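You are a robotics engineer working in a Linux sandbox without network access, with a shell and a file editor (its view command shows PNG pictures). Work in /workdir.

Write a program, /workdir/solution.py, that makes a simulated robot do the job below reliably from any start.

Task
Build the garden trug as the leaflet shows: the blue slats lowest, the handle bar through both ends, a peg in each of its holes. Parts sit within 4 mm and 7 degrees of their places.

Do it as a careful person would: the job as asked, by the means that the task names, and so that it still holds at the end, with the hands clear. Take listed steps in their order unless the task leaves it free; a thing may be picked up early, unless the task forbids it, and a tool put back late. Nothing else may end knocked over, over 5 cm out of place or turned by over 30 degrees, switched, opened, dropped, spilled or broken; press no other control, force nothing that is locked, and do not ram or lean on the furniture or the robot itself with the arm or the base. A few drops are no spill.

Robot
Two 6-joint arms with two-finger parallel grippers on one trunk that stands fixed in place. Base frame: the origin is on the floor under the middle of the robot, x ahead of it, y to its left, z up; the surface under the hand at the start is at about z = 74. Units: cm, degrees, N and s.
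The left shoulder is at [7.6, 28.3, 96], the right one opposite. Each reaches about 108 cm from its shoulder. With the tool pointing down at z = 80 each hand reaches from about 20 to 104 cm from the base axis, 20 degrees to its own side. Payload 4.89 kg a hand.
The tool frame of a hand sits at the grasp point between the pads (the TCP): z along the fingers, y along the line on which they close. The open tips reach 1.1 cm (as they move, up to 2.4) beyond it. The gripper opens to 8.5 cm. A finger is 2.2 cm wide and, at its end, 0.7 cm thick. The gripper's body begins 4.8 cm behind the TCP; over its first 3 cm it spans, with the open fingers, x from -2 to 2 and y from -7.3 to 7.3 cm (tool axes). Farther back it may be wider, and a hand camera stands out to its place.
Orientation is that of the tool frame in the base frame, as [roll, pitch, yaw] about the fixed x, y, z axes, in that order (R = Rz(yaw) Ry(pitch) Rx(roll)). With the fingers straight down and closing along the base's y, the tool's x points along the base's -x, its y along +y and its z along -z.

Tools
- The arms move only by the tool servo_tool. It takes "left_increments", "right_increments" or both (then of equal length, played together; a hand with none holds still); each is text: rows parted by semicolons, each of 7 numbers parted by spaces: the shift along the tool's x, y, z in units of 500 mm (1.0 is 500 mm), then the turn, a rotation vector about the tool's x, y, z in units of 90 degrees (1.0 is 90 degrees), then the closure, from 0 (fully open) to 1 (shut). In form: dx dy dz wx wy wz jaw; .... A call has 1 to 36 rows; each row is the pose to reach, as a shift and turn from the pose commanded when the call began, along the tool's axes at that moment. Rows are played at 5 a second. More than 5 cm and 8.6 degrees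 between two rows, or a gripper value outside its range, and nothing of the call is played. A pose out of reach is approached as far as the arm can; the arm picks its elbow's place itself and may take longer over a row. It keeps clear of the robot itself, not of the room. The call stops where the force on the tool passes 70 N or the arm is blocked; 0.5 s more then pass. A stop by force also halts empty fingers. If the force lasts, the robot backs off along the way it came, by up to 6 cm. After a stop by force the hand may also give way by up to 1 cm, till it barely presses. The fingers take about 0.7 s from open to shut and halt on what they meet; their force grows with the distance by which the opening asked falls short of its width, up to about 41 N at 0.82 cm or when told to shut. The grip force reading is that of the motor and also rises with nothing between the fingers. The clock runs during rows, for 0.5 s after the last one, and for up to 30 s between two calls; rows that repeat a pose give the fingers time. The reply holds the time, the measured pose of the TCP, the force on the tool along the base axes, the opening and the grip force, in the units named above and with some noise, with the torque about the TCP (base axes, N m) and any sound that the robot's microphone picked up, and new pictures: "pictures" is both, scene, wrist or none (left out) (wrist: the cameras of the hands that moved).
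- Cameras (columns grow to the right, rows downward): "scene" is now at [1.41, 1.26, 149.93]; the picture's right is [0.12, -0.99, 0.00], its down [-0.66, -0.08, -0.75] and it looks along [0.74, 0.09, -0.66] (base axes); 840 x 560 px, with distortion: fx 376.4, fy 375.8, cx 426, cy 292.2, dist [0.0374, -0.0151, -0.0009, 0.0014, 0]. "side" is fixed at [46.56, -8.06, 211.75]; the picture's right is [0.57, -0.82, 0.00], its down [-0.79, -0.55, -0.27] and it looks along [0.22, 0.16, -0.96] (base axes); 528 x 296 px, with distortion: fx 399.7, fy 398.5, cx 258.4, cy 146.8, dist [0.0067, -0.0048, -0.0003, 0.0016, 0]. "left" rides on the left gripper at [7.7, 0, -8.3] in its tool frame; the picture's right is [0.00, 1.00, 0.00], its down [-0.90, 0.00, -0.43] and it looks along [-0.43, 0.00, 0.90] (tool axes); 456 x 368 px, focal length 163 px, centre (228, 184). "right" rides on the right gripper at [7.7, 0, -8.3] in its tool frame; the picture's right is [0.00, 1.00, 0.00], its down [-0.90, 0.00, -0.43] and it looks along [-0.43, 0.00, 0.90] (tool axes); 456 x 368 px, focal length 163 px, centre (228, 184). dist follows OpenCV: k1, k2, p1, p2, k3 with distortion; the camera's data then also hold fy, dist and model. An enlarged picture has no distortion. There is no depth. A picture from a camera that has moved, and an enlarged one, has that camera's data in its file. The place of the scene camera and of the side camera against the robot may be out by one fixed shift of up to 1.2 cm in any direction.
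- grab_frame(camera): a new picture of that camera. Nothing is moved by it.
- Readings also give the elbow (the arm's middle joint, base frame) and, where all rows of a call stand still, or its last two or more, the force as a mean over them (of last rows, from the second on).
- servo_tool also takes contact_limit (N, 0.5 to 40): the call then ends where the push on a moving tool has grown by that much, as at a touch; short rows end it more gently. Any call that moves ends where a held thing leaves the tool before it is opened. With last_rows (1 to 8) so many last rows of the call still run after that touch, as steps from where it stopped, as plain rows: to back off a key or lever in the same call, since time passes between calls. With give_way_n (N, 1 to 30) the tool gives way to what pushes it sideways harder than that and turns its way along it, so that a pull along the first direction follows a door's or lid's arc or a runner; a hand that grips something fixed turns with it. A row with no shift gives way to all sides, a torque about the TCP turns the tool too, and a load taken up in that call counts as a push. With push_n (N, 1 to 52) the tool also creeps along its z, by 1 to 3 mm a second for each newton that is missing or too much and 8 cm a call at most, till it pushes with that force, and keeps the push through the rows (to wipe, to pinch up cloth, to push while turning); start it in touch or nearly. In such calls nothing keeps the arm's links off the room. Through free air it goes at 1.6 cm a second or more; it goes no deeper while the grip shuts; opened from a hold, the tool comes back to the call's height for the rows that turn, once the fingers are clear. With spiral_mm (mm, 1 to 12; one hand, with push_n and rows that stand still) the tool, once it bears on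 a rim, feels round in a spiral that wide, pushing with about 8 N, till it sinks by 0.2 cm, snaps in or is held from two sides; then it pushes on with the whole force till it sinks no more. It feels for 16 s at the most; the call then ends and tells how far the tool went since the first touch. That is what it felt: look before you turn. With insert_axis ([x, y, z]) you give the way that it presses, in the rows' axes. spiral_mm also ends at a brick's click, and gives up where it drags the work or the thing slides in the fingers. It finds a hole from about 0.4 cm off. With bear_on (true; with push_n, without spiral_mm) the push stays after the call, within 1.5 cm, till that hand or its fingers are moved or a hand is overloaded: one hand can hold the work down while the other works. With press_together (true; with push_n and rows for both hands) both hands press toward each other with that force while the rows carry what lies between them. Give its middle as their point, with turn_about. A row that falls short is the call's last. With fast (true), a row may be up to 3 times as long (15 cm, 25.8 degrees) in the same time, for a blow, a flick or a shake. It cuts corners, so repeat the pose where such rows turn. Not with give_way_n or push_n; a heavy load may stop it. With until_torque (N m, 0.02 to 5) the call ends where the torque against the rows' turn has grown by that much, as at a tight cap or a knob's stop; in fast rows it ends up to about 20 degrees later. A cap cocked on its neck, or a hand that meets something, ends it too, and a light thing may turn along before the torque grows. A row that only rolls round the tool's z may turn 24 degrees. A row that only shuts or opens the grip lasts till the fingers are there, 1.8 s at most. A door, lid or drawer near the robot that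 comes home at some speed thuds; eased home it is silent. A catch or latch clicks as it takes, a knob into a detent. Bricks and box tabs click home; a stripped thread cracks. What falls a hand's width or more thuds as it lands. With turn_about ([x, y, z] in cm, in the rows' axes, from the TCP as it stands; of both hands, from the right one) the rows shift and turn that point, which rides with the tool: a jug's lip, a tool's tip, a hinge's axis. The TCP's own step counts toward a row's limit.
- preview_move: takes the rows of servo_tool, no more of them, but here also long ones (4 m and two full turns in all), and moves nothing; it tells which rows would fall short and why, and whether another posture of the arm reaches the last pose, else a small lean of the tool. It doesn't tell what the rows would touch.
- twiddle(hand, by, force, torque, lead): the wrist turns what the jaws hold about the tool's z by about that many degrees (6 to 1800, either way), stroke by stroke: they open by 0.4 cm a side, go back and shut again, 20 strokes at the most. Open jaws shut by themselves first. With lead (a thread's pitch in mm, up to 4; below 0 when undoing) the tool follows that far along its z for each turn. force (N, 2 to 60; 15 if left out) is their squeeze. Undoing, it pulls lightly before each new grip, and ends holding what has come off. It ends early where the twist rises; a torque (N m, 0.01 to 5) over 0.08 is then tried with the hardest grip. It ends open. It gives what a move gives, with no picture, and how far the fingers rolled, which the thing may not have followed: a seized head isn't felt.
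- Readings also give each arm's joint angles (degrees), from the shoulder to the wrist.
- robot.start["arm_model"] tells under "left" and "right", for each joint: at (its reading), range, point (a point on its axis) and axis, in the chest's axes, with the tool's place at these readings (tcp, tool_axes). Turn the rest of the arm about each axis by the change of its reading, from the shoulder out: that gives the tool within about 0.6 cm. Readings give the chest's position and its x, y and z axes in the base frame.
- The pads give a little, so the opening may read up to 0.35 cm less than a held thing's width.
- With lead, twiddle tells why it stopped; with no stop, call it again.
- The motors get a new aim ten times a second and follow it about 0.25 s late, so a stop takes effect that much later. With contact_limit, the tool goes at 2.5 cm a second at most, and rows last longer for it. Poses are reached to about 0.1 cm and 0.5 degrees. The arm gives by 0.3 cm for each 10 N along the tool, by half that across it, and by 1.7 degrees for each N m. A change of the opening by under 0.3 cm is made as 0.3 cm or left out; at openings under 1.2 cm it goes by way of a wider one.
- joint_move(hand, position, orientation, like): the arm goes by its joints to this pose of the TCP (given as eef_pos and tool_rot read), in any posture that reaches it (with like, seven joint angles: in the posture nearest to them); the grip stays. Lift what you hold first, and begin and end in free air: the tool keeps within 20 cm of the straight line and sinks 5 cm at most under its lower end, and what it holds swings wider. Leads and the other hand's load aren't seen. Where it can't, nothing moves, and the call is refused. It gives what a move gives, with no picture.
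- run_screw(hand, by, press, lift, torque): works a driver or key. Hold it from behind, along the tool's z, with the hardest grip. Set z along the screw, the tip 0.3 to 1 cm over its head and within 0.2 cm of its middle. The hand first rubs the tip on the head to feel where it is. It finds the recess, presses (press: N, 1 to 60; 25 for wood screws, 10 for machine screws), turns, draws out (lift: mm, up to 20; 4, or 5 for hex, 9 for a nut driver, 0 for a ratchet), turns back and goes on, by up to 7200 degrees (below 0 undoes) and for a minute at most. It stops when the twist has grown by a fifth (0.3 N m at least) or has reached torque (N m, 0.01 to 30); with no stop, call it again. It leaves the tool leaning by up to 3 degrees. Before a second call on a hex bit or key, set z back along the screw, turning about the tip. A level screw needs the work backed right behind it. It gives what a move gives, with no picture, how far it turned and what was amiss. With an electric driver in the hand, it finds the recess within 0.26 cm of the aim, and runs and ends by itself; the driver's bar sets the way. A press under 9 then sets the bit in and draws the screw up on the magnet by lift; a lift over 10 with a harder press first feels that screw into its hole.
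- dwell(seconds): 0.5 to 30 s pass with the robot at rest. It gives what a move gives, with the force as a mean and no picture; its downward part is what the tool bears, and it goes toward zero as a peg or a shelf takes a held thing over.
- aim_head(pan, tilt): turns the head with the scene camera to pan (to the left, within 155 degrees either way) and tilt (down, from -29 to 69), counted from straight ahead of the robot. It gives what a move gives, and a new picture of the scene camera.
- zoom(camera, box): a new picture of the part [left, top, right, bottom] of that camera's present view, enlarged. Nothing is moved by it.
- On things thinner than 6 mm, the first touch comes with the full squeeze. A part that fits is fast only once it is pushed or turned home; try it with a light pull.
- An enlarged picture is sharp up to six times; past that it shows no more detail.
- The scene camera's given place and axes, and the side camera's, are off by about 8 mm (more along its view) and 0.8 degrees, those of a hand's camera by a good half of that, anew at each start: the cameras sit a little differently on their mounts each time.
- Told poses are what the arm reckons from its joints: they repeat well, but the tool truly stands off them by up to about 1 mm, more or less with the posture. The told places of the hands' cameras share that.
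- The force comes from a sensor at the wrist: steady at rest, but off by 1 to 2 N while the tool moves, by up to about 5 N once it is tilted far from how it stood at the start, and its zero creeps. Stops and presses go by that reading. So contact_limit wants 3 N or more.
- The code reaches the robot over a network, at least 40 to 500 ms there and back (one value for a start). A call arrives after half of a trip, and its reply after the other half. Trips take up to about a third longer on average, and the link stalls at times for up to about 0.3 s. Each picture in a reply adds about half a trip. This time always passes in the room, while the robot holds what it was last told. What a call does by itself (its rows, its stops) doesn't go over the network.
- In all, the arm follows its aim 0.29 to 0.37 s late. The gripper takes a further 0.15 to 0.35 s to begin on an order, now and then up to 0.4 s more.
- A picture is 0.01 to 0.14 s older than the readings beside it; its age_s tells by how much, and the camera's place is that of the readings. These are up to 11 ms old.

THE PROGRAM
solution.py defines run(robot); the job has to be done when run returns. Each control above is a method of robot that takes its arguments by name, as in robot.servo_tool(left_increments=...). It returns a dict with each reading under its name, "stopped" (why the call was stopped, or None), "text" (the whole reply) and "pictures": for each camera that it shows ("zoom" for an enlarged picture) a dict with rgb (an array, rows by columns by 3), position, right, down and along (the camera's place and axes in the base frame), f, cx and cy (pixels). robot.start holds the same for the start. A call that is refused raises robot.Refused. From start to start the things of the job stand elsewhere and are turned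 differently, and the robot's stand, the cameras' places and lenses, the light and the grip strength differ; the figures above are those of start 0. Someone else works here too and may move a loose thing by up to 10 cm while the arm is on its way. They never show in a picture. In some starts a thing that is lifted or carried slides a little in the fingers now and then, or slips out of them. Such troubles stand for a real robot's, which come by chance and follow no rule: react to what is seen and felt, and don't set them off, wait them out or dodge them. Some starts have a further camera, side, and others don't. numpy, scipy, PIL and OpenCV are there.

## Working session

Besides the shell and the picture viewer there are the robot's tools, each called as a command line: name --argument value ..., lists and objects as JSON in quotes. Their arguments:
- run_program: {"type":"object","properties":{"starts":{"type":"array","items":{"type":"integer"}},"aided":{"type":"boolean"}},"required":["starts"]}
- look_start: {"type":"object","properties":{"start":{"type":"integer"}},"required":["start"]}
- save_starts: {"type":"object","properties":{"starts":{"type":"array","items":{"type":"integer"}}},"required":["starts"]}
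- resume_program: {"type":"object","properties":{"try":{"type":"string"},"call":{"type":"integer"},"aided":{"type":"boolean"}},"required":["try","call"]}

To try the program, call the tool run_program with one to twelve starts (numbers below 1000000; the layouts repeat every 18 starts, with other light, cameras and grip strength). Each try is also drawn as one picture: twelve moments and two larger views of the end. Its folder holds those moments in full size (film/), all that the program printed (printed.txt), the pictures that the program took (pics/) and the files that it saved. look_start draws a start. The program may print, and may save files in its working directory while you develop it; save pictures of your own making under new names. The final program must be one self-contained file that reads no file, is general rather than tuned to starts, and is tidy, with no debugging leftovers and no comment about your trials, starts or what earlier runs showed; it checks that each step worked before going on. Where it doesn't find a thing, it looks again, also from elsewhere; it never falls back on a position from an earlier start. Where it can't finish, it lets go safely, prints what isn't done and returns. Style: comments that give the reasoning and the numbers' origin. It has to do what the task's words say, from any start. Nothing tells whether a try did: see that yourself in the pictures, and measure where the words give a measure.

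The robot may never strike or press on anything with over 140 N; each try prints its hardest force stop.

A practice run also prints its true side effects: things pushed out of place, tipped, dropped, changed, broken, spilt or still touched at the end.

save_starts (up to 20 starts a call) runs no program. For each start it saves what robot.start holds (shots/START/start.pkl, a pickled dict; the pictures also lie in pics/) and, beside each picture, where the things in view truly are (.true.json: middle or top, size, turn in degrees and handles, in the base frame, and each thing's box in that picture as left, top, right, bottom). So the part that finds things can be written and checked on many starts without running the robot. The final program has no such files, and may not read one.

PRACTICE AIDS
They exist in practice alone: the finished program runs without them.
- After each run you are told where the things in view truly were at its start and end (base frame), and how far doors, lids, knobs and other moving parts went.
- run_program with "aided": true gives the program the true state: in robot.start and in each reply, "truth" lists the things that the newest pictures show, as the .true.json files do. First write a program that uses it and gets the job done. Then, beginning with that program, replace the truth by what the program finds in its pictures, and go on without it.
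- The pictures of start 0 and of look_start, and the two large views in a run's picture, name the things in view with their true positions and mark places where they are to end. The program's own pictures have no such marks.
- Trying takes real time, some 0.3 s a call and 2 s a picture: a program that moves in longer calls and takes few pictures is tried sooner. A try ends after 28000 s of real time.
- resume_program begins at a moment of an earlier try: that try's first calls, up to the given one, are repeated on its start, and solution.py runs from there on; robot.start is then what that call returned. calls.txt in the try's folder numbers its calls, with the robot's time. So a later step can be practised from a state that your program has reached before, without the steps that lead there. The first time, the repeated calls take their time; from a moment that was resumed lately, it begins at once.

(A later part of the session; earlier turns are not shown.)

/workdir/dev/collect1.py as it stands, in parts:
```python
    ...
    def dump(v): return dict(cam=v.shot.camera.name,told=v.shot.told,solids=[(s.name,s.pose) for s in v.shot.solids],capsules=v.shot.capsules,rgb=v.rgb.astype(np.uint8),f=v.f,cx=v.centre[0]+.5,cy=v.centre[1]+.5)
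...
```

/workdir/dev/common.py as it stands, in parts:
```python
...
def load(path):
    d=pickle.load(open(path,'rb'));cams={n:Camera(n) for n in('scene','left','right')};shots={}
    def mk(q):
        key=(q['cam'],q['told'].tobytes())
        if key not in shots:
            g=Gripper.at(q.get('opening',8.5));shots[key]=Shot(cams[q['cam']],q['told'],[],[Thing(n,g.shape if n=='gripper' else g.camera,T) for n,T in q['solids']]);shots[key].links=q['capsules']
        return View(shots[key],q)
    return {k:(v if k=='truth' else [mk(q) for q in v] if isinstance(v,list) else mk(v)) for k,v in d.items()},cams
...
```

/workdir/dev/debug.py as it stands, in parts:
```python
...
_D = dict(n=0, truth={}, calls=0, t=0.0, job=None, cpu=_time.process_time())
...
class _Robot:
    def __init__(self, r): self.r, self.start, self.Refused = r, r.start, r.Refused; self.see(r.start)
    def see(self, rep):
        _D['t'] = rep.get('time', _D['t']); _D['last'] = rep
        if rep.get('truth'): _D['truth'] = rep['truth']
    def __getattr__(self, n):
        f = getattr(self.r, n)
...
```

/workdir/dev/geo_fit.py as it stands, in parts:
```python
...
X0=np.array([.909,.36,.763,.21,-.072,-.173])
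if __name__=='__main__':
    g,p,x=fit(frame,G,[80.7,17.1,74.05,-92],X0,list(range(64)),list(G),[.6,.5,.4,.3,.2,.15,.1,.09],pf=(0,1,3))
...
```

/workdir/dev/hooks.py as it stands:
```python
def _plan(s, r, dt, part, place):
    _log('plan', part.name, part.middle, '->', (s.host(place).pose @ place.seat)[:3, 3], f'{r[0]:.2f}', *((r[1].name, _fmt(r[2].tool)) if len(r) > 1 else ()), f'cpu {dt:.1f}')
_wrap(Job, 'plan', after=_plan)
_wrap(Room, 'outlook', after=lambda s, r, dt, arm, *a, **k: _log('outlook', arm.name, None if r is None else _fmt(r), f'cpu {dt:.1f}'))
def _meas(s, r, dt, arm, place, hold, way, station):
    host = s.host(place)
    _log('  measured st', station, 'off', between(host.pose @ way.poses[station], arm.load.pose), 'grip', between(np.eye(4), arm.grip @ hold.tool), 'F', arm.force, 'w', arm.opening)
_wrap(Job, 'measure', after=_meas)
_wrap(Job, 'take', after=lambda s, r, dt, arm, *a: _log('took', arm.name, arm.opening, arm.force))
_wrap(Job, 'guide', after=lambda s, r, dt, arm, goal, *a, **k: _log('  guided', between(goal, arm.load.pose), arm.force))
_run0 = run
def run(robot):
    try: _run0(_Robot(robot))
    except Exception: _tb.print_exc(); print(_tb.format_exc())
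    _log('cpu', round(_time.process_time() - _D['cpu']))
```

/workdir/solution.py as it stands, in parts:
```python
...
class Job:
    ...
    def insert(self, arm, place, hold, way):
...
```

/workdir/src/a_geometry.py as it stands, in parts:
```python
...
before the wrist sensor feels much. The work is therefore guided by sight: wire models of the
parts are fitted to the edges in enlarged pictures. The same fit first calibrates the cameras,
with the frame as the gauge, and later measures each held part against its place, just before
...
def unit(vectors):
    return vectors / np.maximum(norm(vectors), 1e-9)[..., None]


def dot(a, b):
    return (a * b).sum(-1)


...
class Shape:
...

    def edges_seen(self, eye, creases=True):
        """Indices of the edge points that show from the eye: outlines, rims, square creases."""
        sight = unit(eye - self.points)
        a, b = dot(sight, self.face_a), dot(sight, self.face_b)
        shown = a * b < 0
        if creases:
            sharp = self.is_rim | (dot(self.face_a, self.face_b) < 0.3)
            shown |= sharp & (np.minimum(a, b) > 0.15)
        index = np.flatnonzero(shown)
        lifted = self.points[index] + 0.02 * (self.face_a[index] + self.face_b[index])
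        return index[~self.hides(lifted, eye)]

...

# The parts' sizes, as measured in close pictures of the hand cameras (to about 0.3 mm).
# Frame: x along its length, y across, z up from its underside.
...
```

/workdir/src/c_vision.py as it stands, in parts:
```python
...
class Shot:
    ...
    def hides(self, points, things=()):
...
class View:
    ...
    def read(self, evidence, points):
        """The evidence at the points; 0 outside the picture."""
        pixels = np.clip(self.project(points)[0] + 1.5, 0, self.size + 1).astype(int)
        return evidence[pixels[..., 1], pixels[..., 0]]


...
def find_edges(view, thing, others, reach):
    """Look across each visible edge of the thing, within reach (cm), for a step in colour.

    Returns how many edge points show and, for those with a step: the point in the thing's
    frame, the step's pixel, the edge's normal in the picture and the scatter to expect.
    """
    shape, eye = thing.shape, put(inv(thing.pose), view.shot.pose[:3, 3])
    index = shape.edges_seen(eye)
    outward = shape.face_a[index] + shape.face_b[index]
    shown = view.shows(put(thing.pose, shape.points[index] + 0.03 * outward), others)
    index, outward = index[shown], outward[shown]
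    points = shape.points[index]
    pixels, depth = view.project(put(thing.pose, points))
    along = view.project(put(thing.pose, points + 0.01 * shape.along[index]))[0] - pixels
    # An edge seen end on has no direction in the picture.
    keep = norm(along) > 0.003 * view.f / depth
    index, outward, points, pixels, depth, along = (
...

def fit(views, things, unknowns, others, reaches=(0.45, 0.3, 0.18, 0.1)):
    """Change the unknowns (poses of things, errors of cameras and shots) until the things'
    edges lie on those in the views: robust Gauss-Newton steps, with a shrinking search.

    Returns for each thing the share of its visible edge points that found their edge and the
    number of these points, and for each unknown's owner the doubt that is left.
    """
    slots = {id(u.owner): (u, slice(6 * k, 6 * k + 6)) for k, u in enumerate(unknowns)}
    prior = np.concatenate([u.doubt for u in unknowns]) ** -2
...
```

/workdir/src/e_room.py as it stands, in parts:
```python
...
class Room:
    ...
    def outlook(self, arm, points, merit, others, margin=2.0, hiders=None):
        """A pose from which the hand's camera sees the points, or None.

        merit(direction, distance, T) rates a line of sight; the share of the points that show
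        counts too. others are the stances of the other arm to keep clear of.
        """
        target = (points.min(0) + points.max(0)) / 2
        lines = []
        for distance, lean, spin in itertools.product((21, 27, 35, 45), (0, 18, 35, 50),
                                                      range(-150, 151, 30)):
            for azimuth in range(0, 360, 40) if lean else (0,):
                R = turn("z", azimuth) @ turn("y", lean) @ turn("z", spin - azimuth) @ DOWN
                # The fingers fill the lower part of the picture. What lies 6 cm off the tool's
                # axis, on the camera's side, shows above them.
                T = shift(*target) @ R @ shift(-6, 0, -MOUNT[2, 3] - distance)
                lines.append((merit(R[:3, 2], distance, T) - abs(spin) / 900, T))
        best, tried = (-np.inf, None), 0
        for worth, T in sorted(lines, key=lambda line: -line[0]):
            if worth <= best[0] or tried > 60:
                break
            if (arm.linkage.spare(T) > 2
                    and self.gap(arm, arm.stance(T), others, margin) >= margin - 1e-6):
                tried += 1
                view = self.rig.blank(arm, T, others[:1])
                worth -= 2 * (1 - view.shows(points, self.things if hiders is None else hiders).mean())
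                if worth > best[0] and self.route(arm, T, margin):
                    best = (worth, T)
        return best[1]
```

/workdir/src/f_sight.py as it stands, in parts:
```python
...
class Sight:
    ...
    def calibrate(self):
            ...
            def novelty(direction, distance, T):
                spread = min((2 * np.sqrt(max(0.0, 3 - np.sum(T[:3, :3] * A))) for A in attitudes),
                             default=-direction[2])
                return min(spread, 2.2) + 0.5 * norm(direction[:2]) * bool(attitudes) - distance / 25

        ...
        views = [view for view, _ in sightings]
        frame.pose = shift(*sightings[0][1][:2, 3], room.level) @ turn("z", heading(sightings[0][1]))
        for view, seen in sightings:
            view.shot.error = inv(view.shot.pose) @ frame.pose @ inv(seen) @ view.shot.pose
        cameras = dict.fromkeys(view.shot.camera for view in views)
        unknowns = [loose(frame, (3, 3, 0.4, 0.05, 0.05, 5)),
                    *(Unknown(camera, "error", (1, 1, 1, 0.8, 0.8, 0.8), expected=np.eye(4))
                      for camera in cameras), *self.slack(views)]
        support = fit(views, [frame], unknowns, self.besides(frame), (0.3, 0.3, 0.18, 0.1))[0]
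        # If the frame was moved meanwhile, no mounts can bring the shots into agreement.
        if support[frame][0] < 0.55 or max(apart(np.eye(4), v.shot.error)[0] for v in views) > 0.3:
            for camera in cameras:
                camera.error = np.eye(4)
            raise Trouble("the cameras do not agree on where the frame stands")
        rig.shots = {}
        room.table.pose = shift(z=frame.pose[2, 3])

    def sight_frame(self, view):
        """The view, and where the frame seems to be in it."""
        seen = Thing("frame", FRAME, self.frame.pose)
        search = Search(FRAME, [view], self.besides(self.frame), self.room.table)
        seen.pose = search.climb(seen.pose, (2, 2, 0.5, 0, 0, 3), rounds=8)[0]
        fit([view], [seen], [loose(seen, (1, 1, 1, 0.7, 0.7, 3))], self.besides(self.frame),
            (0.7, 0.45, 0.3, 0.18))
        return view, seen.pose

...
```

```bash
cd /workdir && head -50 runs/007_start0/printed.txt | cut -c1-250; ls runs/007_start0; tail -8 runs/007_start0/calls.txt
```

```text
[  4     8s]  fit o001_find_leaflet.jpg sheet 0.74/180 d0.92 [101.49  16.99  74.05] rpy[  0.    0.  -80.8]
[  4     8s] outlook left [88.81 16.17 95.64] rpy[180.   0. 180.] cpu 0.2
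[  7    16s]  fit o002_sight_frame.jpg frame 0.62/565 d1.13 [80.25 16.   73.83] rpy[ 0.6  2.9 87.5]
[  7    16s] outlook left [69.82 16.01 88.17] rpy[137.6 -29.5  41.7] cpu 0.4
[  9    24s]  fit o003_sight_frame.jpg frame 0.70/689 d0.62 [80.56 17.84 74.19] rpy[ 0.4 -0.9 88.9]
[  9    24s] outlook left [69.82 16.34 88.17] rpy[-137.6  -29.5  -41.7] cpu 0.4
[ 12    38s]  fit o004_sight_frame.jpg frame 0.69/623 d1.34 [81.   17.1  74.53] rpy[ 0.2  0.  88.8]
[ 12    38s] outlook left [72.05  5.97 95.78] rpy[130.4   7.6 116.5] cpu 0.8
[ 15    48s]  fit o005_sight_frame.jpg frame 0.95/532 d1.41 [79.68 17.01 73.72] rpy[-0.1  0.1 87.7]
[ 16    54s] outlook right [ 82.42  11.14 101.91] rpy[166.   11.5 148.6] cpu 0.7
[ 19    60s]  fit o006_sight_frame.jpg frame 0.93/531 d0.67 [80.7  17.48 74.63] rpy[-0.5  0.  87.8]
[ 19    60s] outlook right [76.93 15.14 95.65] rpy[-168.3   49.  -144.7] cpu 0.2
[ 21    66s]  fit o007_sight_frame.jpg frame 0.76/470 d1.23 [80.24 17.3  73.83] rpy[-1.2 -0.6 88.2]
[ 21    66s] outlook right [69.82 16.34 88.17] rpy[-137.6  -29.5  -41.7] cpu 0.4
[ 23    72s]  fit o008_sight_frame.jpg frame 0.93/634 d0.70 [80.28 16.49 74.22] rpy[ 0.4  0.  87.9]
[ 23    72s] outlook right [70.09  5.54 93.41] rpy[131.8 -15.2  96.8] cpu 0.4
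[ 26    83s]  fit o009_sight_frame.jpg frame 0.52/621 d0.78 [81.04 16.73 73.87] rpy[-0.7  0.8 87.5]
[ 28    90s]  fit o010_sight_frame.jpg frame 0.90/640 d2.08 [81.83 15.77 74.51] rpy[-0.1  0.1 88. ]
[ 28    90s]  fit o011_calibrate.jpg frame 0.85/5284 d1.15 [80.69 17.02 74.08] rpy[ 0.   0.  87.7]
[ 28    90s] calibrated [('scene', array([-1.47,  0.81, -0.43, -0.1 ,  0.06,  0.26])), ('left', array([ 0.75,  0.24,  0.56, -0.06,  0.04,  0.12])), ('right', array([-0.34,  0.11,  0.55,  0.42, -0.2 , -0.06]))] level 74.079
[ 30    93s]  fit o012_find_leaflet.jpg sheet 0.64/180 d0.50 [100.02  18.15  74.16] rpy[ -0.   -0.  -81.4]
[ 33    93s]  fit o013_confirm.jpg frame 0.95/1237 d0.64 [80.68 17.03 74.08] rpy[ 0.   0.  87.8]
[ 33    93s]  fit o014_seek.jpg blue slat 0.97/278 d0.58 [79.7  47.42 76.58] rpy[-0.  -0.  89.8]
[ 33    93s]  fit o015_seek.jpg blue slat 0.98/240 d0.41 [79.52 -7.67 76.56] rpy[-0.  -0.  89.8]
[ 33    93s]  fit o016_seek.jpg bar 1.00/641 d0.24 [70.3  17.69 75.07] rpy[-0.  -0.  89.6]
[ 33    93s]  fit o017_seek.jpg plain slat 0.99/264 d0.64 [84.48 47.39 76.58] rpy[-0.  -0.  89.9]
[ 33    93s]  fit o018_seek.jpg plain slat 0.99/199 d0.29 [84.29 -7.55 76.58] rpy[-0.   0.  89.7]
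[ 33    93s]  fit o019_seek.jpg peg 1.00/126 d0.08 [90.57  7.85 76.58] rpy[ 0.  -0.  -5.6]
[ 33    93s]  fit o020_seek.jpg peg 0.91/134 d0.01 [87.48 -3.61 76.58] rpy[  0.    0.  -12.1]
[ 33    93s]  fit o021_seek.jpg block 1.00/206 d0.12 [70.91 -5.04 74.08] rpy[-0.  -0.  89.9]
[ 33    93s] plan blue slat [79.7  47.42 76.58] -> [85.37 16.85 77.18] 2.85 left [2.   0.   2.49] rpy[180.   0. 180.] cpu 0.3
[ 33    93s] plan blue slat [79.52 -7.67 76.56] -> [85.37 16.85 77.18] 3.35 left [2.   0.   2.49] rpy[180.   0. 180.] cpu 0.4
[ 33    93s] outlook right [87.49 -1.12 92.93] rpy[-168.3  -49.    84.7] cpu 0.9
[ 38   128s]  fit o022_confirm.jpg blue slat 0.94/358 d0.12 [79.8  47.36 76.58] rpy[-0.  -0.  89.8]
[ 42   139s] took left 0.88 [-0.4 -0.1 -0.6]
[ 43   142s]   STOP servo_tool stopped in row 12 (left hand): the held thing left the tool; the commanded pose is now the measured one [('left', [0.2, 0.3, -0.1], 0.0), ('right', [-0.9, 1.1, -3.7], 8.53)]
[ 43   142s]   TEXT heard: thud
Traceback (most recent call last):
  File "solution.py", line 1647, in run
    try: _run0(_Robot(robot))
         ~~~~~^^^^^^^^^^^^^^^
  File "solution.py", line 1574, in run
    Job(robot).build()
    ~~~~~~~~~~~~~~~~^^
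  File "solution.py", line 1569, in build
    self.fit_next(places)
    ~~~~~~~~~~~~~^^^^^^^^
  File "solution.py", line 1559, in fit_next
    self.insert(arm, place, hold, way)
    ~~~~~~~~~~~^^^^^^^^^^^^^^^^^^^^^^^
calls.txt
film
film.png
o001_find_leaflet.jpg
o002_sight_frame.jpg
o003_sight_frame.jpg
o004_sight_frame.jpg
o005_sight_frame.jpg
o006_sight_frame.jpg
o007_sight_frame.jpg
o008_sight_frame.jpg
o009_sight_frame.jpg
o010_sight_frame.jpg
o011_calibrate.jpg
o012_find_leaflet.jpg
o013_confirm.jpg
o014_seek.jpg
o015_seek.jpg
o016_seek.jpg
o017_seek.jpg
o018_seek.jpg
o019_seek.jpg
o020_seek.jpg
o021_seek.jpg
o022_confirm.jpg
pics
printed.txt
solution.py
36 128.4 s servo_tool
37 128.7 s zoom
38 129.0 s zoom
39 131.2 s servo_tool
40 134.3 s servo_tool
41 136.3 s servo_tool
42 139.0 s servo_tool
43 142.4 s servo_tool
```

View /workdir/runs/007_start0/film.png

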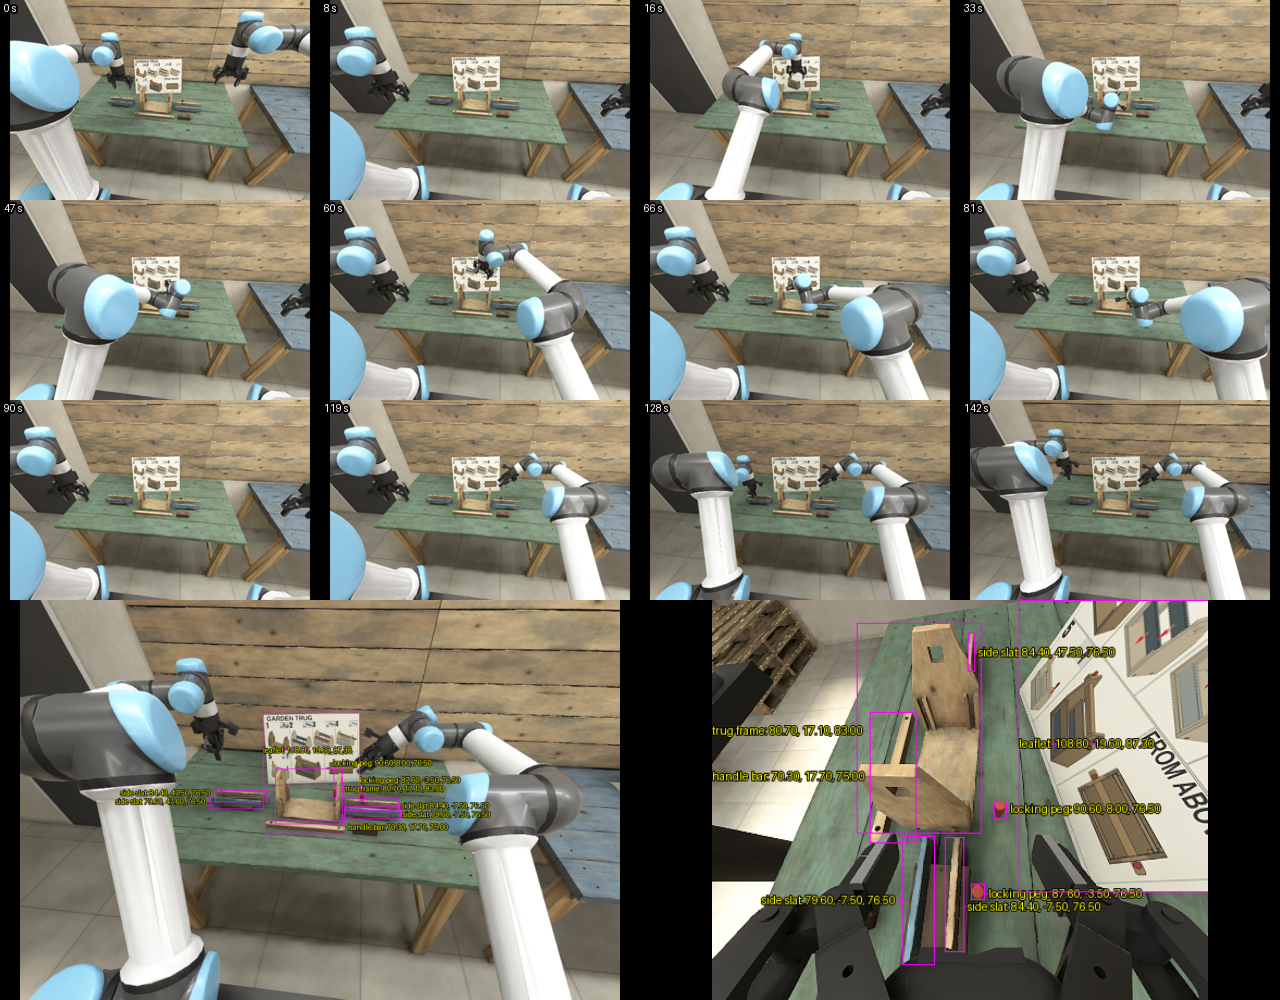

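View /workdir/runs/007_start0/o011_calibrate.jpg

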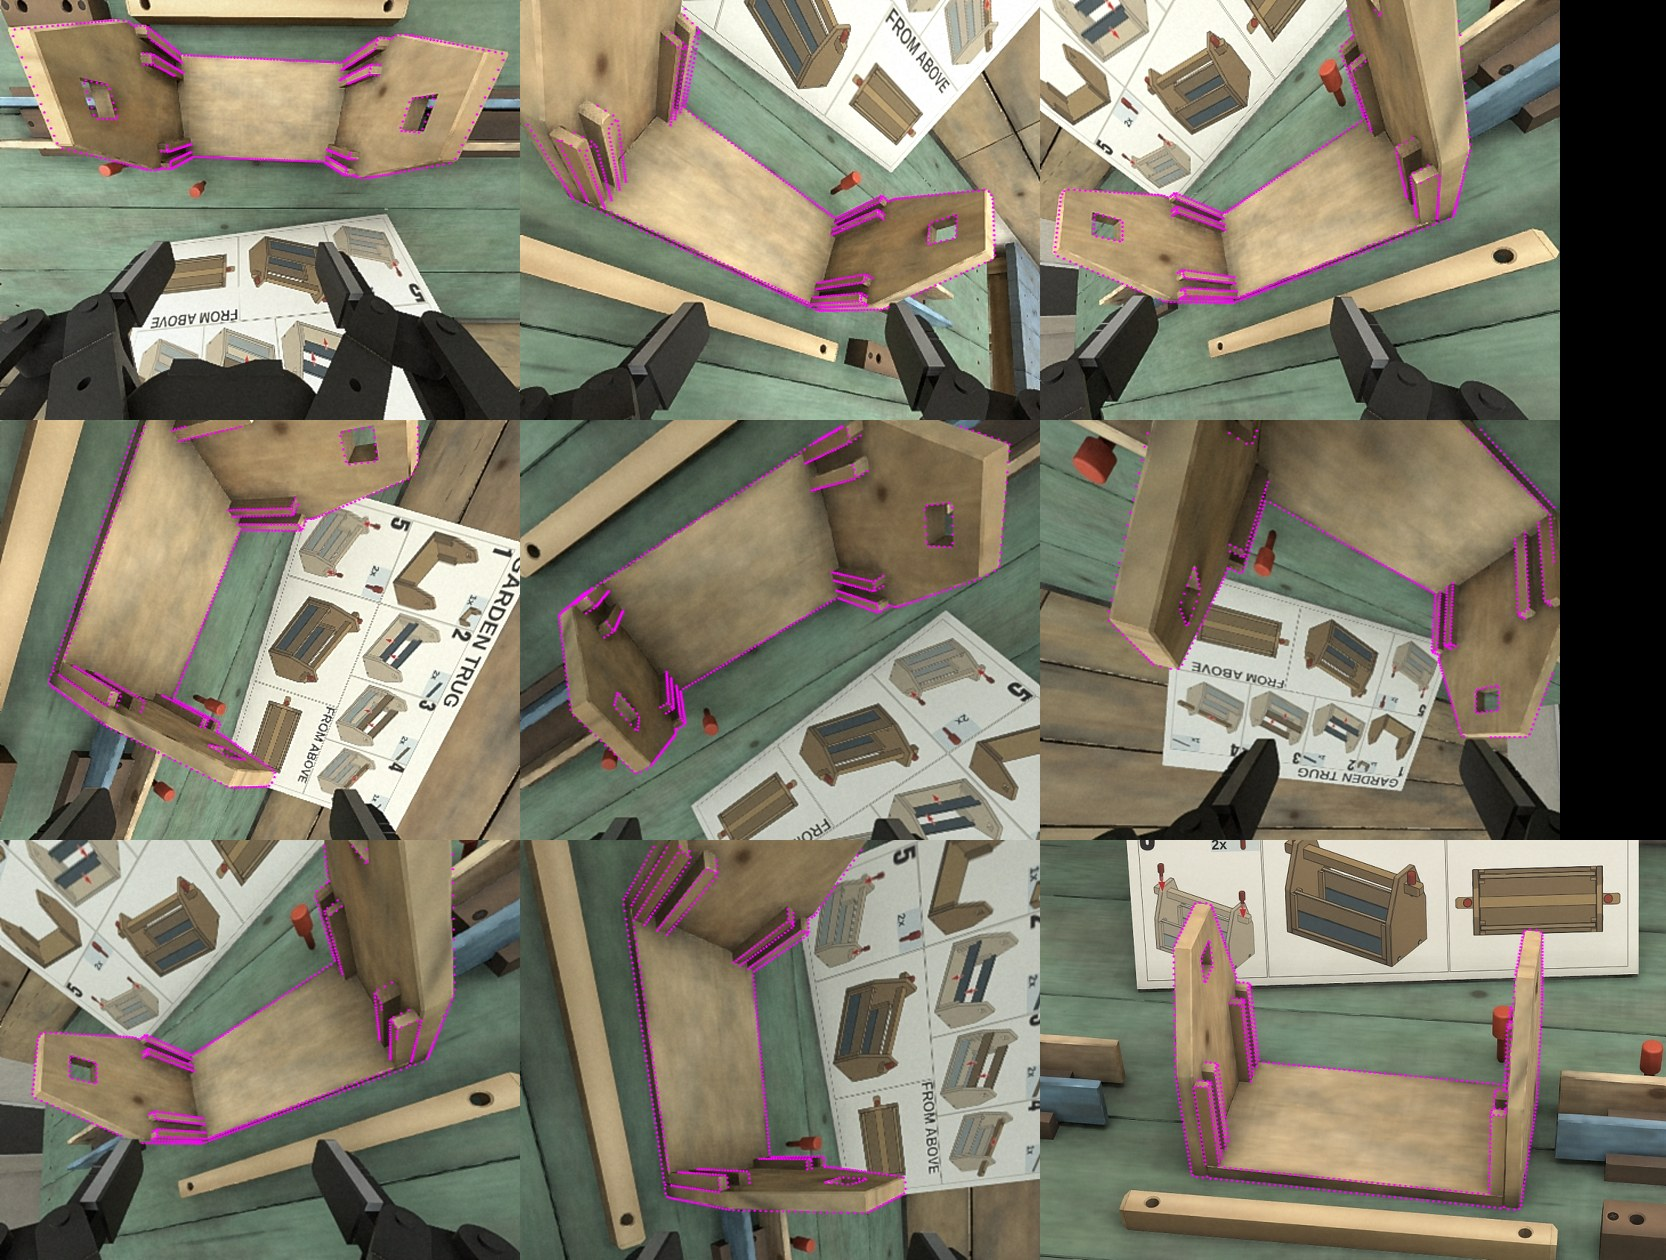

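```bash
cd /workdir && ls runs/007_start0/pics | head -8; du -sh runs/007_start0; df -h /workdir | tail -1; cat runs/007_start0/pics/006_zoom.json 2>/dev/null | head -c 600
python - <<'EOF'
p='src/a_geometry.py'; s=open(p).read()
old=s[s.index('    def edges_seen'):s.index('# The parts\' sizes')]
new='''    def edges_seen(self, eye, inner=True):
        """Indices of the edge points that show from the eye: those of the silhouette and, with
        inner, also the outlines within it, the rims and the square creases."""
        sight = unit(eye - self.points)
        a, b = dot(sight, self.face_a), dot(sight, self.face_b)
        shown = a * b < 0
        if inner:
            sharp = self.is_rim | (dot(self.face_a, self.face_b) < 0.3)
            shown |= sharp & (np.minimum(a, b) > 0.15)
        index = np.flatnonzero(shown)
        lifted = self.points[index] + 0.02 * (self.face_a[index] + self.face_b[index])
        if not inner:
            # Nothing of the shape may lie behind the edge either.
            lifted = 2 * (self.points[index] + 0.1 * self.outward(index, eye)) - eye
        return index[~self.hides(lifted, eye)]

    def outward(self, index, eye):
        """The direction away from the shape at these edge points, square to the line of sight."""
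        out = unit(np.cross(self.along[index], eye - self.points[index]))
        return out * np.sign(dot(out, self.face_a[index] + self.face_b[index]))[:, None]

    def flanks(self, eye, inward, outward, count=90):
        """Pairs of points just inside and just outside the silhouette, as seen from the eye,
        with weights by which the short ends of a long shape count for more."""
        index = self.edges_seen(eye, inner=False)
        index = index[::max(1, len(index) // count)]
        points, out = self.points[index], self.outward(index, eye)
        inner, outer = points - inward * out, points + outward * out
        keep = self.hides(2 * inner - eye, eye) & ~self.hides(2 * outer - eye, eye)
        alike = (np.maximum(out[keep] @ out[keep].T, 0) ** 8).sum(1)
        return inner[keep], outer[keep], alike ** -0.5


'''
s=s.replace(old,new)
open(p,'w').write(s)
p='src/c_vision.py'; s=open(p).read()
s=s.replace('''    index = shape.edges_seen(eye)
    outward''','''    # Inner edges lie close together and look alike: they are only of use in the fine stages.
    index = shape.edges_seen(eye, inner=reach < 0.25)
    outward''')
s=s.replace("reaches=(0.45, 0.3, 0.18, 0.1)","reaches=(0.5, 0.3, 0.18, 0.1)")
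open(p,'w').write(s)
p='src/f_sight.py'; s=open(p).read()
s=s.replace("(0.7, 0.45, 0.3, 0.18))","(1.0, 0.7, 0.5, 0.3, 0.3, 0.18))")
s=s.replace("(0.3, 0.3, 0.18, 0.1))[0]","(0.5, 0.3, 0.3, 0.18, 0.1))[0]")
s=s.replace("* bool(attitudes) - distance / 25","* bool(attitudes) - abs(distance - 29) / 15")
open(p,'w').write(s)
p='src/e_room.py'; s=open(p).read()
s=s.replace("(21, 27, 35, 45)","(22, 29, 36, 45)")
open(p,'w').write(s)
p='dev/debug.py'; s=open(p).read()
s=s.replace('''    def __init__(self, r): self.r, self.start, self.Refused = r, r.start, r.Refused; self.see(r.start)
    def see(self, rep):
''','''    def __init__(self, r): self.r, self.start, self.Refused = r, r.start, r.Refused; self.see(r.start)
    def see(self, rep):
        if not hasattr(self.r, 'replay'):
            _D.setdefault('tape', []).append({**rep, 'pictures': {n: {**p, 'rgb': None} for n, p in (rep.get('pictures') or {}).items()}})
''')
open(p,'w').write(s)
p='dev/hooks.py'; s=open(p).read()
s=s.replace("_tb.print_exc(); print(_tb.format_exc())","print(_tb.format_exc()[-900:])")
s+='''    if 'tape' in _D: _pickle.dump(_D['tape'], open('tape.pkl', 'wb'))
'''
open(p,'w').write(s)
EOF
cat > dev/replay.py <<'EOF'
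"""Replay a run's replies against the present solution.py: python dev/replay.py RUN [last call]"""
import sys,os,pickle,cv2,glob,shutil
class Done(BaseException): pass
class Fake:
    replay=True
    class Refused(Exception): pass
    def __init__(s,run,last=10**6):
        s.run=os.path.abspath(run);s.tape=pickle.load(open(s.run+'/tape.pkl','rb'));s.k=0;s.last=min(last,len(s.tape)-1);s.start=s.get(0)
    def get(s,k):
        r=dict(s.tape[k]);r['pictures']={n:{**p,'rgb':cv2.imread(f'{s.run}/pics/{k:03d}_{n}.png')[:,:,::-1]} for n,p in r['pictures'].items()};return r
    def __getattr__(s,n):
        def f(**k):
            if s.k>=s.last: raise Done
            if (n=='zoom')!=('zoom' in s.tape[s.k+1]['pictures']):
                if n!='zoom':
                    return next(s.get(j) for j in range(s.k,-1,-1) if 'left_width' in s.tape[j] and not s.tape[j].get('stopped'))
                while 'zoom' not in s.tape[s.k+1]['pictures']: s.k+=1
            s.k+=1;return s.get(s.k)
        return f
def replay(run,last=10**6):
    f=Fake(run,last);shutil.rmtree('/workdir/tmp/re',ignore_errors=True);os.makedirs('/workdir/tmp/re');os.chdir('/workdir/tmp/re')
    sys.path.insert(0,'/workdir');import solution
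    try: solution.run(f)
    except Done: pass
    return solution
if __name__=='__main__': replay(sys.argv[1],*map(int,sys.argv[2:]))
EOF
dev/build.sh dev/debug.py dev/hooks.py
```

```text
000_left.json
000_left.png
000_right.json
000_right.png
000_scene.json
000_scene.png
000_side.json
000_side.png
18M	runs/007_start0
/dev/vda        252G  1.7G   80G   3% /
```

run_program --starts '[2,4,5,6]' --aided true

```text
start 2: the program ran to its end; ended at 77 s after 27 calls; force stops 0; side effects: none; picture: runs/008_start2/film.png
truly, at the start (base frame, cm): trug frame middle [72.5, 21.5, 83.0], turned -92.0 degrees; side slat middle [69.6, 47.5, 76.5], turned -90.0 degrees; side slat middle [69.6, -7.5, 76.5], turned -90.0 degrees; side slat middle [74.4, 47.5, 76.5], turned -90.0 degrees; side slat middle [74.4, -7.5, 76.5], turned -90.0 degrees; handle bar middle [58.9, 19.3, 75.0], turned -102.0 degrees; locking peg middle [63.3, 41.6, 76.5], turned 113.0 degrees; locking peg middle [85.4, -4.5, 76.5], turned 110.0 degrees; leaflet middle [94.6, 27.8, 87.3], turned -83.0 degrees
truly, at the end (base frame, cm): trug frame middle [77.0, 16.6, 83.0], turned -94.0 degrees; side slat middle [69.6, 47.5, 76.5], turned -90.0 degrees; side slat middle [69.6, -7.5, 76.5], turned -90.0 degrees; side slat middle [74.4, 47.5, 76.5], turned -90.0 degrees; side slat middle [74.4, -7.5, 76.5], turned -90.0 degrees; handle bar middle [58.9, 19.3, 75.0], turned -102.0 degrees; locking peg middle [63.3, 41.6, 76.5], turned 113.0 degrees; locking peg middle [85.4, -4.5, 76.5], turned 110.0 degrees
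[  4     8s]  fit o001_find_leaflet.jpg sheet 0.71/180 d0.23 [85.32 26.95 74.08] rpy[ -0.    0.  -85.1]
[  4     8s] outlook left [ 78.3   21.67 103.63] rpy[180.   0. 180.] cpu 0.1
[  7    14s]  fit o002_sight_frame.jpg frame 0.95/534 d0.69 [72.51 21.35 73.7 ] rpy[ 0.3  0.2 88.1]
[  7    14s] outlook left [67.94  3.72 93.97] rpy[134.1 -22.5 129.6] cpu 0.3
[  9    20s]  fit o003_sight_frame.jpg frame 0.45/575 d1.98 [77.6  18.98 73.04] rpy[ 2.1  0.6 84.2]
[  9    20s] outlook left [77.7  40.45 91.94] rpy[-157.8  -46.  -129.5] cpu 0.2
[ 12    29s]  fit o004_sight_frame.jpg frame 0.32/279 d3.17 [77.29 35.59 74.67] rpy[-0.3 -0.3 91.5]
[ 12    29s] outlook left [56.76 22.02 97.84] rpy[-131.8   15.2  -83.2] cpu 0.3
[ 14    36s]  fit o005_sight_frame.jpg frame 0.32/635 d0.58 [78.54 23.1  73.12] rpy[-0.2 -0.7 89.4]
[ 15    43s] outlook right [ 72.05  19.4  104.37] rpy[173.7  16.9 179.1] cpu 0.2
[ 18    48s]  fit o006_sight_frame.jpg frame 0.29/684 d0.59 [77.43 23.55 73.28] rpy[ 0.9 -0.1 84.4]
[ 18    48s] outlook right [67.94  3.72 93.97] rpy[134.1 -22.5 129.6] cpu 0.2
[ 20    54s]  fit o007_sight_frame.jpg frame 0.45/578 d1.98 [77.46 19.17 73.68] rpy[ 2.1  0.6 84. ]
[ 20    54s] outlook right [71.76  2.53 92.74] rpy[-142.5  -35.9   47.5] cpu 0.2
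[ 22    58s]  fit o008_sight_frame.jpg frame 0.97/374 d2.17 [77.3  16.83 74.11] rpy[-0.1  0.  86. ]
[ 22    58s] outlook right [56.76 22.02 97.84] rpy[-131.8   15.2  -83.2] cpu 0.3
[ 25    70s]  fit o009_sight_frame.jpg frame 0.42/642 d0.47 [77.85 22.86 73.19] rpy[-0.8 -0.1 85.4]
[ 27    76s]  fit o010_sight_frame.jpg frame 0.34/614 d1.64 [78.43 20.45 72.29] rpy[-0.6 -0.1 85.7]
[ 27    76s]  fit o011_calibrate.jpg frame 0.28/5066 d5.96 [76.95 21.79 72.88] rpy[-0.   0.  81.9]
Traceback (most recent call last):
  File "solution.py", line 1657, in run
    try: _run0(_Robot(robot))
         ~~~~~^^^^^^^^^^^^^^^
  File "solution.py", line 1582, in run
    Job(robot).build()
    ~~~~~~~~~~~~~~~~^^
  File "solution.py", line 1572, in build
    self.sight.calibrate()
    ~~~~~~~~~~~~~~~~~~~~^^
  File "solution.py", line 1622, in g
    t0 = _time.process_time(); r = f(self, *a, **k)
                                   ~^^^^^^^^^^^^^^^
  File "solution.py", line 1215, in calibrate
    raise Trouble("the cameras do not agree on where the frame stands")
<run_path>.Trouble: the cameras do not agree on where the frame stands

[ 27    76s] cpu 8

start 4: the program ran to its end; ended at 305 s after 118 calls; force stops 0; side effects: tg slat2 is still touched; picture: runs/008_start4/film.png
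truly, at the start (base frame, cm): trug frame middle [73.1, 17.5, 83.0], turned -93.0 degrees; side slat middle [74.6, 47.5, 76.5], turned -90.0 degrees; side slat middle [74.6, -7.5, 76.5], turned -90.0 degrees; side slat middle [79.4, 47.5, 76.5], turned -90.0 degrees; side slat middle [79.4, -7.5, 76.5], turned -90.0 degrees; handle bar middle [56.6, -0.9, 75.0], turned 68.0 degrees; locking peg middle [83.6, 33.2, 76.5], turned 52.0 degrees; locking peg middle [85.1, 3.0, 76.5], turned 136.0 degrees
truly, at the end (base frame, cm): trug frame middle [73.1, 17.5, 83.0], turned -93.0 degrees; side slat middle [77.8, 17.3, 77.1], turned 87.0 degrees; side slat middle [68.4, 17.8, 77.1], turned -93.0 degrees; side slat middle [77.6, 17.3, 90.2], turned 87.0 degrees; side slat middle [79.4, -7.5, 76.5], turned -90.0 degrees; handle bar middle [56.6, -0.9, 75.0], turned 68.0 degrees; locking peg middle [83.6, 33.2, 76.5], turned 52.0 degrees; locking peg middle [85.1, 3.0, 76.5], turned 136.0 degrees; leaflet middle [98.9, 20.9, 87.3], turned -88.0 degrees
 [ 0.2  1.2 -0.5]
[ 82   230s]   guided [-0.04  0.05 -0.05 -0.05  0.09  0.16] [ 0.2  0.6 -0.8]
[ 89   249s] plan plain slat [79.45 47.45 76.52] -> [77.8  17.26 80.93] 2.36 left [-0.    0.    2.49] rpy[180.   0. 180.] cpu 0.1
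[ 89   249s] plan plain slat [79.48 -7.63 76.51] -> [77.8  17.26 80.93] 3.00 left [-0.    0.    2.49] rpy[180.   0. 180.] cpu 0.2
[ 89   249s] outlook right [86.48  2.08 97.9 ] rpy[ 130.4   -7.6 -176.5] cpu 0.7
[ 94   267s]  fit o026_confirm.jpg plain slat 0.98/332 d0.04 [79.44 47.48 76.52] rpy[-0.  -0.  89.9]
[ 98   277s] took left 0.89 [-1.   2.  -0.6]
[103   290s]  fit o027_measure.jpg plain slat 0.45/475 d0.82  | frame 0.90/1087 d0.07 
[103   290s]   measured st 0 off [ 0.05  0.11 -0.52  0.61  1.16  0.4 ] grip [-0.07  0.04  0.55 -0.69  1.49 -0.53] F [-0.6  1.5  0.5] w 0.89
[105   295s]   guided [-0.    0.   -0.04  0.11  0.46 -0.11] [-0.5  1.3 -0.4]
[108   295s]  fit o028_measure.jpg plain slat 0.53/490 d0.51  | frame 0.90/1126 d0.07 
[108   295s]   measured st 0 off [ 0.01 -0.11 -0.34 -0.17  1.44 -0.59] grip [-0.13  0.01  0.86 -0.41  2.46 -0.06] F [-0.5  1.3 -0.4] w 0.89
[110   300s]   guided [ 0.03 -0.03  0.    0.03 -0.16  0.22] [-0.8  1.4 -0.5]
[113   300s]  fit o029_measure.jpg plain slat 0.72/476 d0.42  | frame 0.74/1135 d0.23 
[113   300s]   measured st 0 off [ 0.05  0.06 -0.38 -0.21 -0.83  0.05] grip [-0.15 -0.03  1.16 -0.17  1.83  0.06] F [-0.8  1.4 -0.5] w 0.89
[115   304s]   guided [-0.05 -0.04  0.01 -0.21 -0.33  0.05] [-0.8  0.5 -0.6]
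[118   304s]  fit o030_measure.jpg plain slat 0.76/486 d0.51  | frame 0.06/1145 d3.37 
Traceback (most recent call last):
  File "solution.py", line 1657, in run
    try: _run0(_Robot(robot))
         ~~~~~^^^^^^^^^^^^^^^
  File "solution.py", line 1582, in run
    Job(robot).build()
    ~~~~~~~~~~~~~~~~^^
  File "solution.py", line 1577, in build
    self.fit_next(places)
    ~~~~~~~~~~~~~^^^^^^^^
  File "solution.py", line 1567, in fit_next
    self.insert(arm, place, hold, way)
    ~~~~~~~~~~~^^^^^^^^^^^^^^^^^^^^^^^
  File "solution.py", line 1521, in insert
    self.measure(arm, place, hold, way, station)
    ~~~~~~~~~~~~^^^^^^^^^^^^^^^^^^^^^^^^^^^^^^^^
  File "solution.py", line 1622, in g
    t0 = _time.process_time(); r = f(self, *a, **k)
                                   ~^^^^^^^^^^^^^^^
  File "solution.py", line 1514, in measure
    raise Trouble(f"the {part.name} does not show where it should")
<run_path>.Trouble: the plain slat does not show where it should

[118   304s] cpu 45

start 5: the program ran to its end; ended at 322 s after 106 calls; force stops 0; side effects: none; picture: runs/008_start5/film.png
truly, at the start (base frame, cm): trug frame middle [78.7, 16.1, 83.0], turned -87.0 degrees; side slat middle [74.6, 42.5, 76.5], turned -90.0 degrees; side slat middle [74.6, -12.5, 76.5], turned -90.0 degrees; side slat middle [79.4, 42.5, 76.5], turned -90.0 degrees; side slat middle [79.4, -12.5, 76.5], turned -90.0 degrees; handle bar middle [54.9, 21.4, 75.0], turned 88.0 degrees; locking peg middle [83.0, -4.7, 76.5], turned 93.0 degrees; locking peg middle [64.2, 8.3, 76.5], turned -134.0 degrees
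truly, at the end (base frame, cm): trug frame middle [78.6, 16.1, 83.0], turned -87.0 degrees; side slat middle [83.3, 16.3, 77.1], turned 93.0 degrees; side slat middle [73.9, 15.8, 77.1], turned 93.0 degrees; side slat middle [85.6, 42.5, 74.4], turned -88.0 degrees; side slat middle [79.4, -12.5, 76.5], turned -90.0 degrees; handle bar middle [54.9, 21.4, 75.0], turned 88.0 degrees; locking peg middle [83.0, -4.7, 76.5], turned 93.0 degrees; locking peg middle [64.2, 8.3, 76.5], turned -134.0 degrees; leaflet middle [98.4, 4.9, 87.3], turned -86.0 degrees
-0.29  0.29] grip [ 0.05  0.01  0.07 -0.1  -0.23  0.13] F [ 0.1  0.1 -0.1] w 0.88
[ 79   246s]   guided [ 0.01  0.03  0.02 -0.02 -0.29  0.29] [ 0.1 -0.1 -0.3]
[ 80   250s]   guided [ 0.01  0.03  0.   -0.02 -0.29  0.29] [ 0.2 -0.2 -0.1]
[ 83   250s]  fit o028_measure.jpg blue slat 0.95/409 d0.06  | frame 0.89/998 d0.04 
[ 83   250s]   measured st 1 off [ 0.02  0.04  0.04  0.09 -0.15  0.45] grip [ 0.04 -0.    0.06 -0.23 -0.09 -0.03] F [ 0.2 -0.2 -0.1] w 0.88
[ 85   256s]   guided [ 0.01 -0.04  0.03  0.08 -0.25 -0.05] [ 0.5  0.1 -0.2]
[ 86   261s]   guided [ 0.04 -0.05  0.06  0.08 -0.25 -0.05] [ 0.5 -0.4 -0.4]
[ 92   273s]  fit o029_confirm.jpg plain slat 0.99/230 d0.41 [ 79.5  -12.58  76.6 ] rpy[-0. -0. 90.]
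[ 92   273s]  fit o030_confirm.jpg peg 0.54/190 d0.02 [84.66 -4.78 76.61] rpy[-0.   0.   0.7]
[ 92   273s] plan plain slat [79.26 42.5  76.62] -> [83.25 16.35 80.98] 2.34 left [-0.    0.    2.49] rpy[180.   0. 180.] cpu 0.1
[ 92   273s] plan plain slat [ 79.5  -12.58  76.6 ] -> [83.25 16.35 80.98] 4.70 left [2.   0.   2.49] rpy[180.   0. 180.] cpu 0.8
[ 92   273s] outlook right [88.68 -2.43 94.42] rpy[157.8 -46.  129.5] cpu 0.7
[ 97   294s]  fit o031_confirm.jpg plain slat 0.96/332 d0.09 [79.31 42.45 76.61] rpy[-0. -0. 90.]
[101   306s]   STOP servo_tool stopped in row 8 (left hand): the held thing left the tool; the commanded pose is now the measured one [('left', [0.4, -0.5, -0.5], 0.0), ('right', [-1.7, 0.9, 1.0], 8.52)]
[101   306s] took left 0.0 [ 0.4 -0.5 -0.5]
[106   319s]  fit o032_measure.jpg plain slat 0.36/410 d0.32  | frame 0.92/1179 d0.09 
Traceback (most recent call last):
  File "solution.py", line 1657, in run
    try: _run0(_Robot(robot))
         ~~~~~^^^^^^^^^^^^^^^
  File "solution.py", line 1582, in run
    Job(robot).build()
    ~~~~~~~~~~~~~~~~^^
  File "solution.py", line 1577, in build
    self.fit_next(places)
    ~~~~~~~~~~~~~^^^^^^^^
  File "solution.py", line 1567, in fit_next
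    self.insert(arm, place, hold, way)
    ~~~~~~~~~~~^^^^^^^^^^^^^^^^^^^^^^^
  File "solution.py", line 1521, in insert
    self.measure(arm, place, hold, way, station)
    ~~~~~~~~~~~~^^^^^^^^^^^^^^^^^^^^^^^^^^^^^^^^
  File "solution.py", line 1622, in g
    t0 = _time.process_time(); r = f(self, *a, **k)
                                   ~^^^^^^^^^^^^^^^
  File "solution.py", line 1514, in measure
    raise Trouble(f"the {part.name} does not show where it should")
<run_path>.Trouble: the plain slat does not show where it should

[106   319s] cpu 43

start 6: the program ran to its end; ended at 196 s after 61 calls; force stops 0; side effects: none; picture: runs/008_start6/film.png
truly, at the start (base frame, cm): trug frame middle [79.1, 22.0, 83.0], turned -90.0 degrees; side slat middle [79.6, 47.5, 76.5], turned -90.0 degrees; side slat middle [79.6, -7.5, 76.5], turned -90.0 degrees; side slat middle [84.4, 47.5, 76.5], turned -90.0 degrees; side slat middle [84.4, -7.5, 76.5], turned -90.0 degrees; handle bar middle [66.3, 24.9, 75.0], turned -102.0 degrees; locking peg middle [91.5, -6.9, 76.5], turned -28.0 degrees; locking peg middle [89.6, 5.6, 76.5], turned 142.0 degrees
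truly, at the end (base frame, cm): trug frame middle [79.1, 22.0, 83.0], turned -90.0 degrees; side slat middle [83.8, 22.1, 77.1], turned 90.0 degrees; side slat middle [79.6, -7.5, 76.5], turned -90.0 degrees; side slat middle [84.4, 47.5, 76.5], turned -90.0 degrees; side slat middle [84.4, -7.5, 76.5], turned -90.0 degrees; handle bar middle [66.3, 24.9, 75.0], turned -102.0 degrees; locking peg middle [91.5, -6.9, 76.5], turned -28.0 degrees; locking peg middle [89.6, 5.6, 76.5], turned 142.0 degrees
.10 [91.59 -6.81 76.48] rpy[ 0.  -0.  -3.3]
[ 31    86s]  fit o020_seek.jpg block 1.00/160 d0.10 [71.05 -4.94 73.98] rpy[-0.   0.  90.1]
[ 31    86s] plan blue slat [79.67 -7.54 76.47] -> [83.84 22.11 77.08] 3.93 left [2.   0.   2.49] rpy[180.   0. 180.] cpu 0.7
[ 31    86s] plan blue slat [79.68 47.57 76.48] -> [83.84 22.11 77.08] 2.85 left [2.   0.   2.49] rpy[180.   0. 180.] cpu 0.2
[ 31    86s] outlook right [86.25  2.62 94.12] rpy[-168.3  -49.    84.7] cpu 0.9
[ 36   123s]  fit o021_confirm.jpg blue slat 0.99/314 d0.07 [79.62 47.55 76.48] rpy[ 0. -0. 90.]
[ 40   134s] took left 0.88 [-0.4  0.4 -0.5]
[ 45   148s]  fit o022_measure.jpg blue slat 0.91/447 d0.10  | frame 0.93/1426 d0.03 
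[ 45   148s]   measured st 0 off [-0.01 -0.12  0.11  0.37 -0.53  0.22] grip [-0.01 -0.04 -0.09 -0.43 -0.14  0.14] F [-0.4  0.2  0.1] w 0.88
[ 47   153s]   guided [-0.03 -0.03  0.01 -0.04  0.17 -0.18] [-0.4  0.2  0.3]
[ 48   157s]   guided [-0.02 -0.01 -0.03 -0.04  0.17 -0.18] [-0.9  0.1  0.4]
[ 51   157s]  fit o023_measure.jpg blue slat 0.94/400 d0.06  | frame 0.94/1211 d0.04 
[ 51   157s]   measured st 1 off [ 0.04  0.01  0.   -0.02  0.18 -0.05] grip [-0.06 -0.04 -0.11 -0.43 -0.13  0.02] F [-0.9  0.1  0.4] w 0.88
[ 51   157s]   guided [ 0.04  0.01  0.   -0.02  0.18 -0.05] [-0.9  0.1  0.4]
[ 52   164s]   guided [ 0.02 -0.01  0.04 -0.02  0.18 -0.05] [-0.6  0.3  0.3]
[ 59   182s] plan blue slat [79.72 -7.54 76.46] -> [74.41 22.05 77.05] 3.87 left [2.   0.   2.49] rpy[180.   0. 180.] cpu 0.6
[ 59   182s] outlook right [ 55.23   0.74 108.9 ] rpy[-130.    0.  -30.] cpu 0.9
ack (most recent call last):
  File "solution.py", line 1657, in run
    try: _run0(_Robot(robot))
         ~~~~~^^^^^^^^^^^^^^^
  File "solution.py", line 1582, in run
    Job(robot).build()
    ~~~~~~~~~~~~~~~~^^
  File "solution.py", line 1577, in build
    self.fit_next(places)
    ~~~~~~~~~~~~~^^^^^^^^
  File "solution.py", line 1566, in fit_next
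    self.take(arm, part, hold, twin)
    ~~~~~~~~~^^^^^^^^^^^^^^^^^^^^^^^
  File "solution.py", line 1622, in g
    t0 = _time.process_time(); r = f(self, *a, **k)
                                   ~^^^^^^^^^^^^^^^
  File "solution.py", line 1480, in take
    room.go(arm, raised(twin @ hold.tool, HOVER))
    ~~~~~~~^^^^^^^^^^^^^^^^^^^^^^^^^^^^^^^^^^^^^^
  File "solution.py", line 1064, in go
    raise Trouble(f"the {arm.name} arm has no clear way to {goal[:3, 3].round()}")
<run_path>.Trouble: the left arm has no clear way to [80. -6. 84.]

[ 61   196s] cpu 41
```

```bash
cd /workdir && cat > dev/stack.py <<'EOF'
import sys,cv2,glob,numpy as np
run=sys.argv[1];ims=[]
for k in sys.argv[2:]:
    f=glob.glob(f'{run}/o{int(k):03d}_*.jpg') if k.isdigit() else glob.glob(f'{run}/{k}')
    ims+=[cv2.imread(x) for x in sorted(f)]
w=max(i.shape[1] for i in ims)
cv2.imwrite('/workdir/tmp/a.jpg',np.vstack([np.pad(i,((0,0),(0,w-i.shape[1]),(0,0))) for i in ims]),[cv2.IMWRITE_JPEG_QUALITY,90])
EOF
python dev/stack.py runs/008_start4 27 29 30
```

```text
(no output)
```

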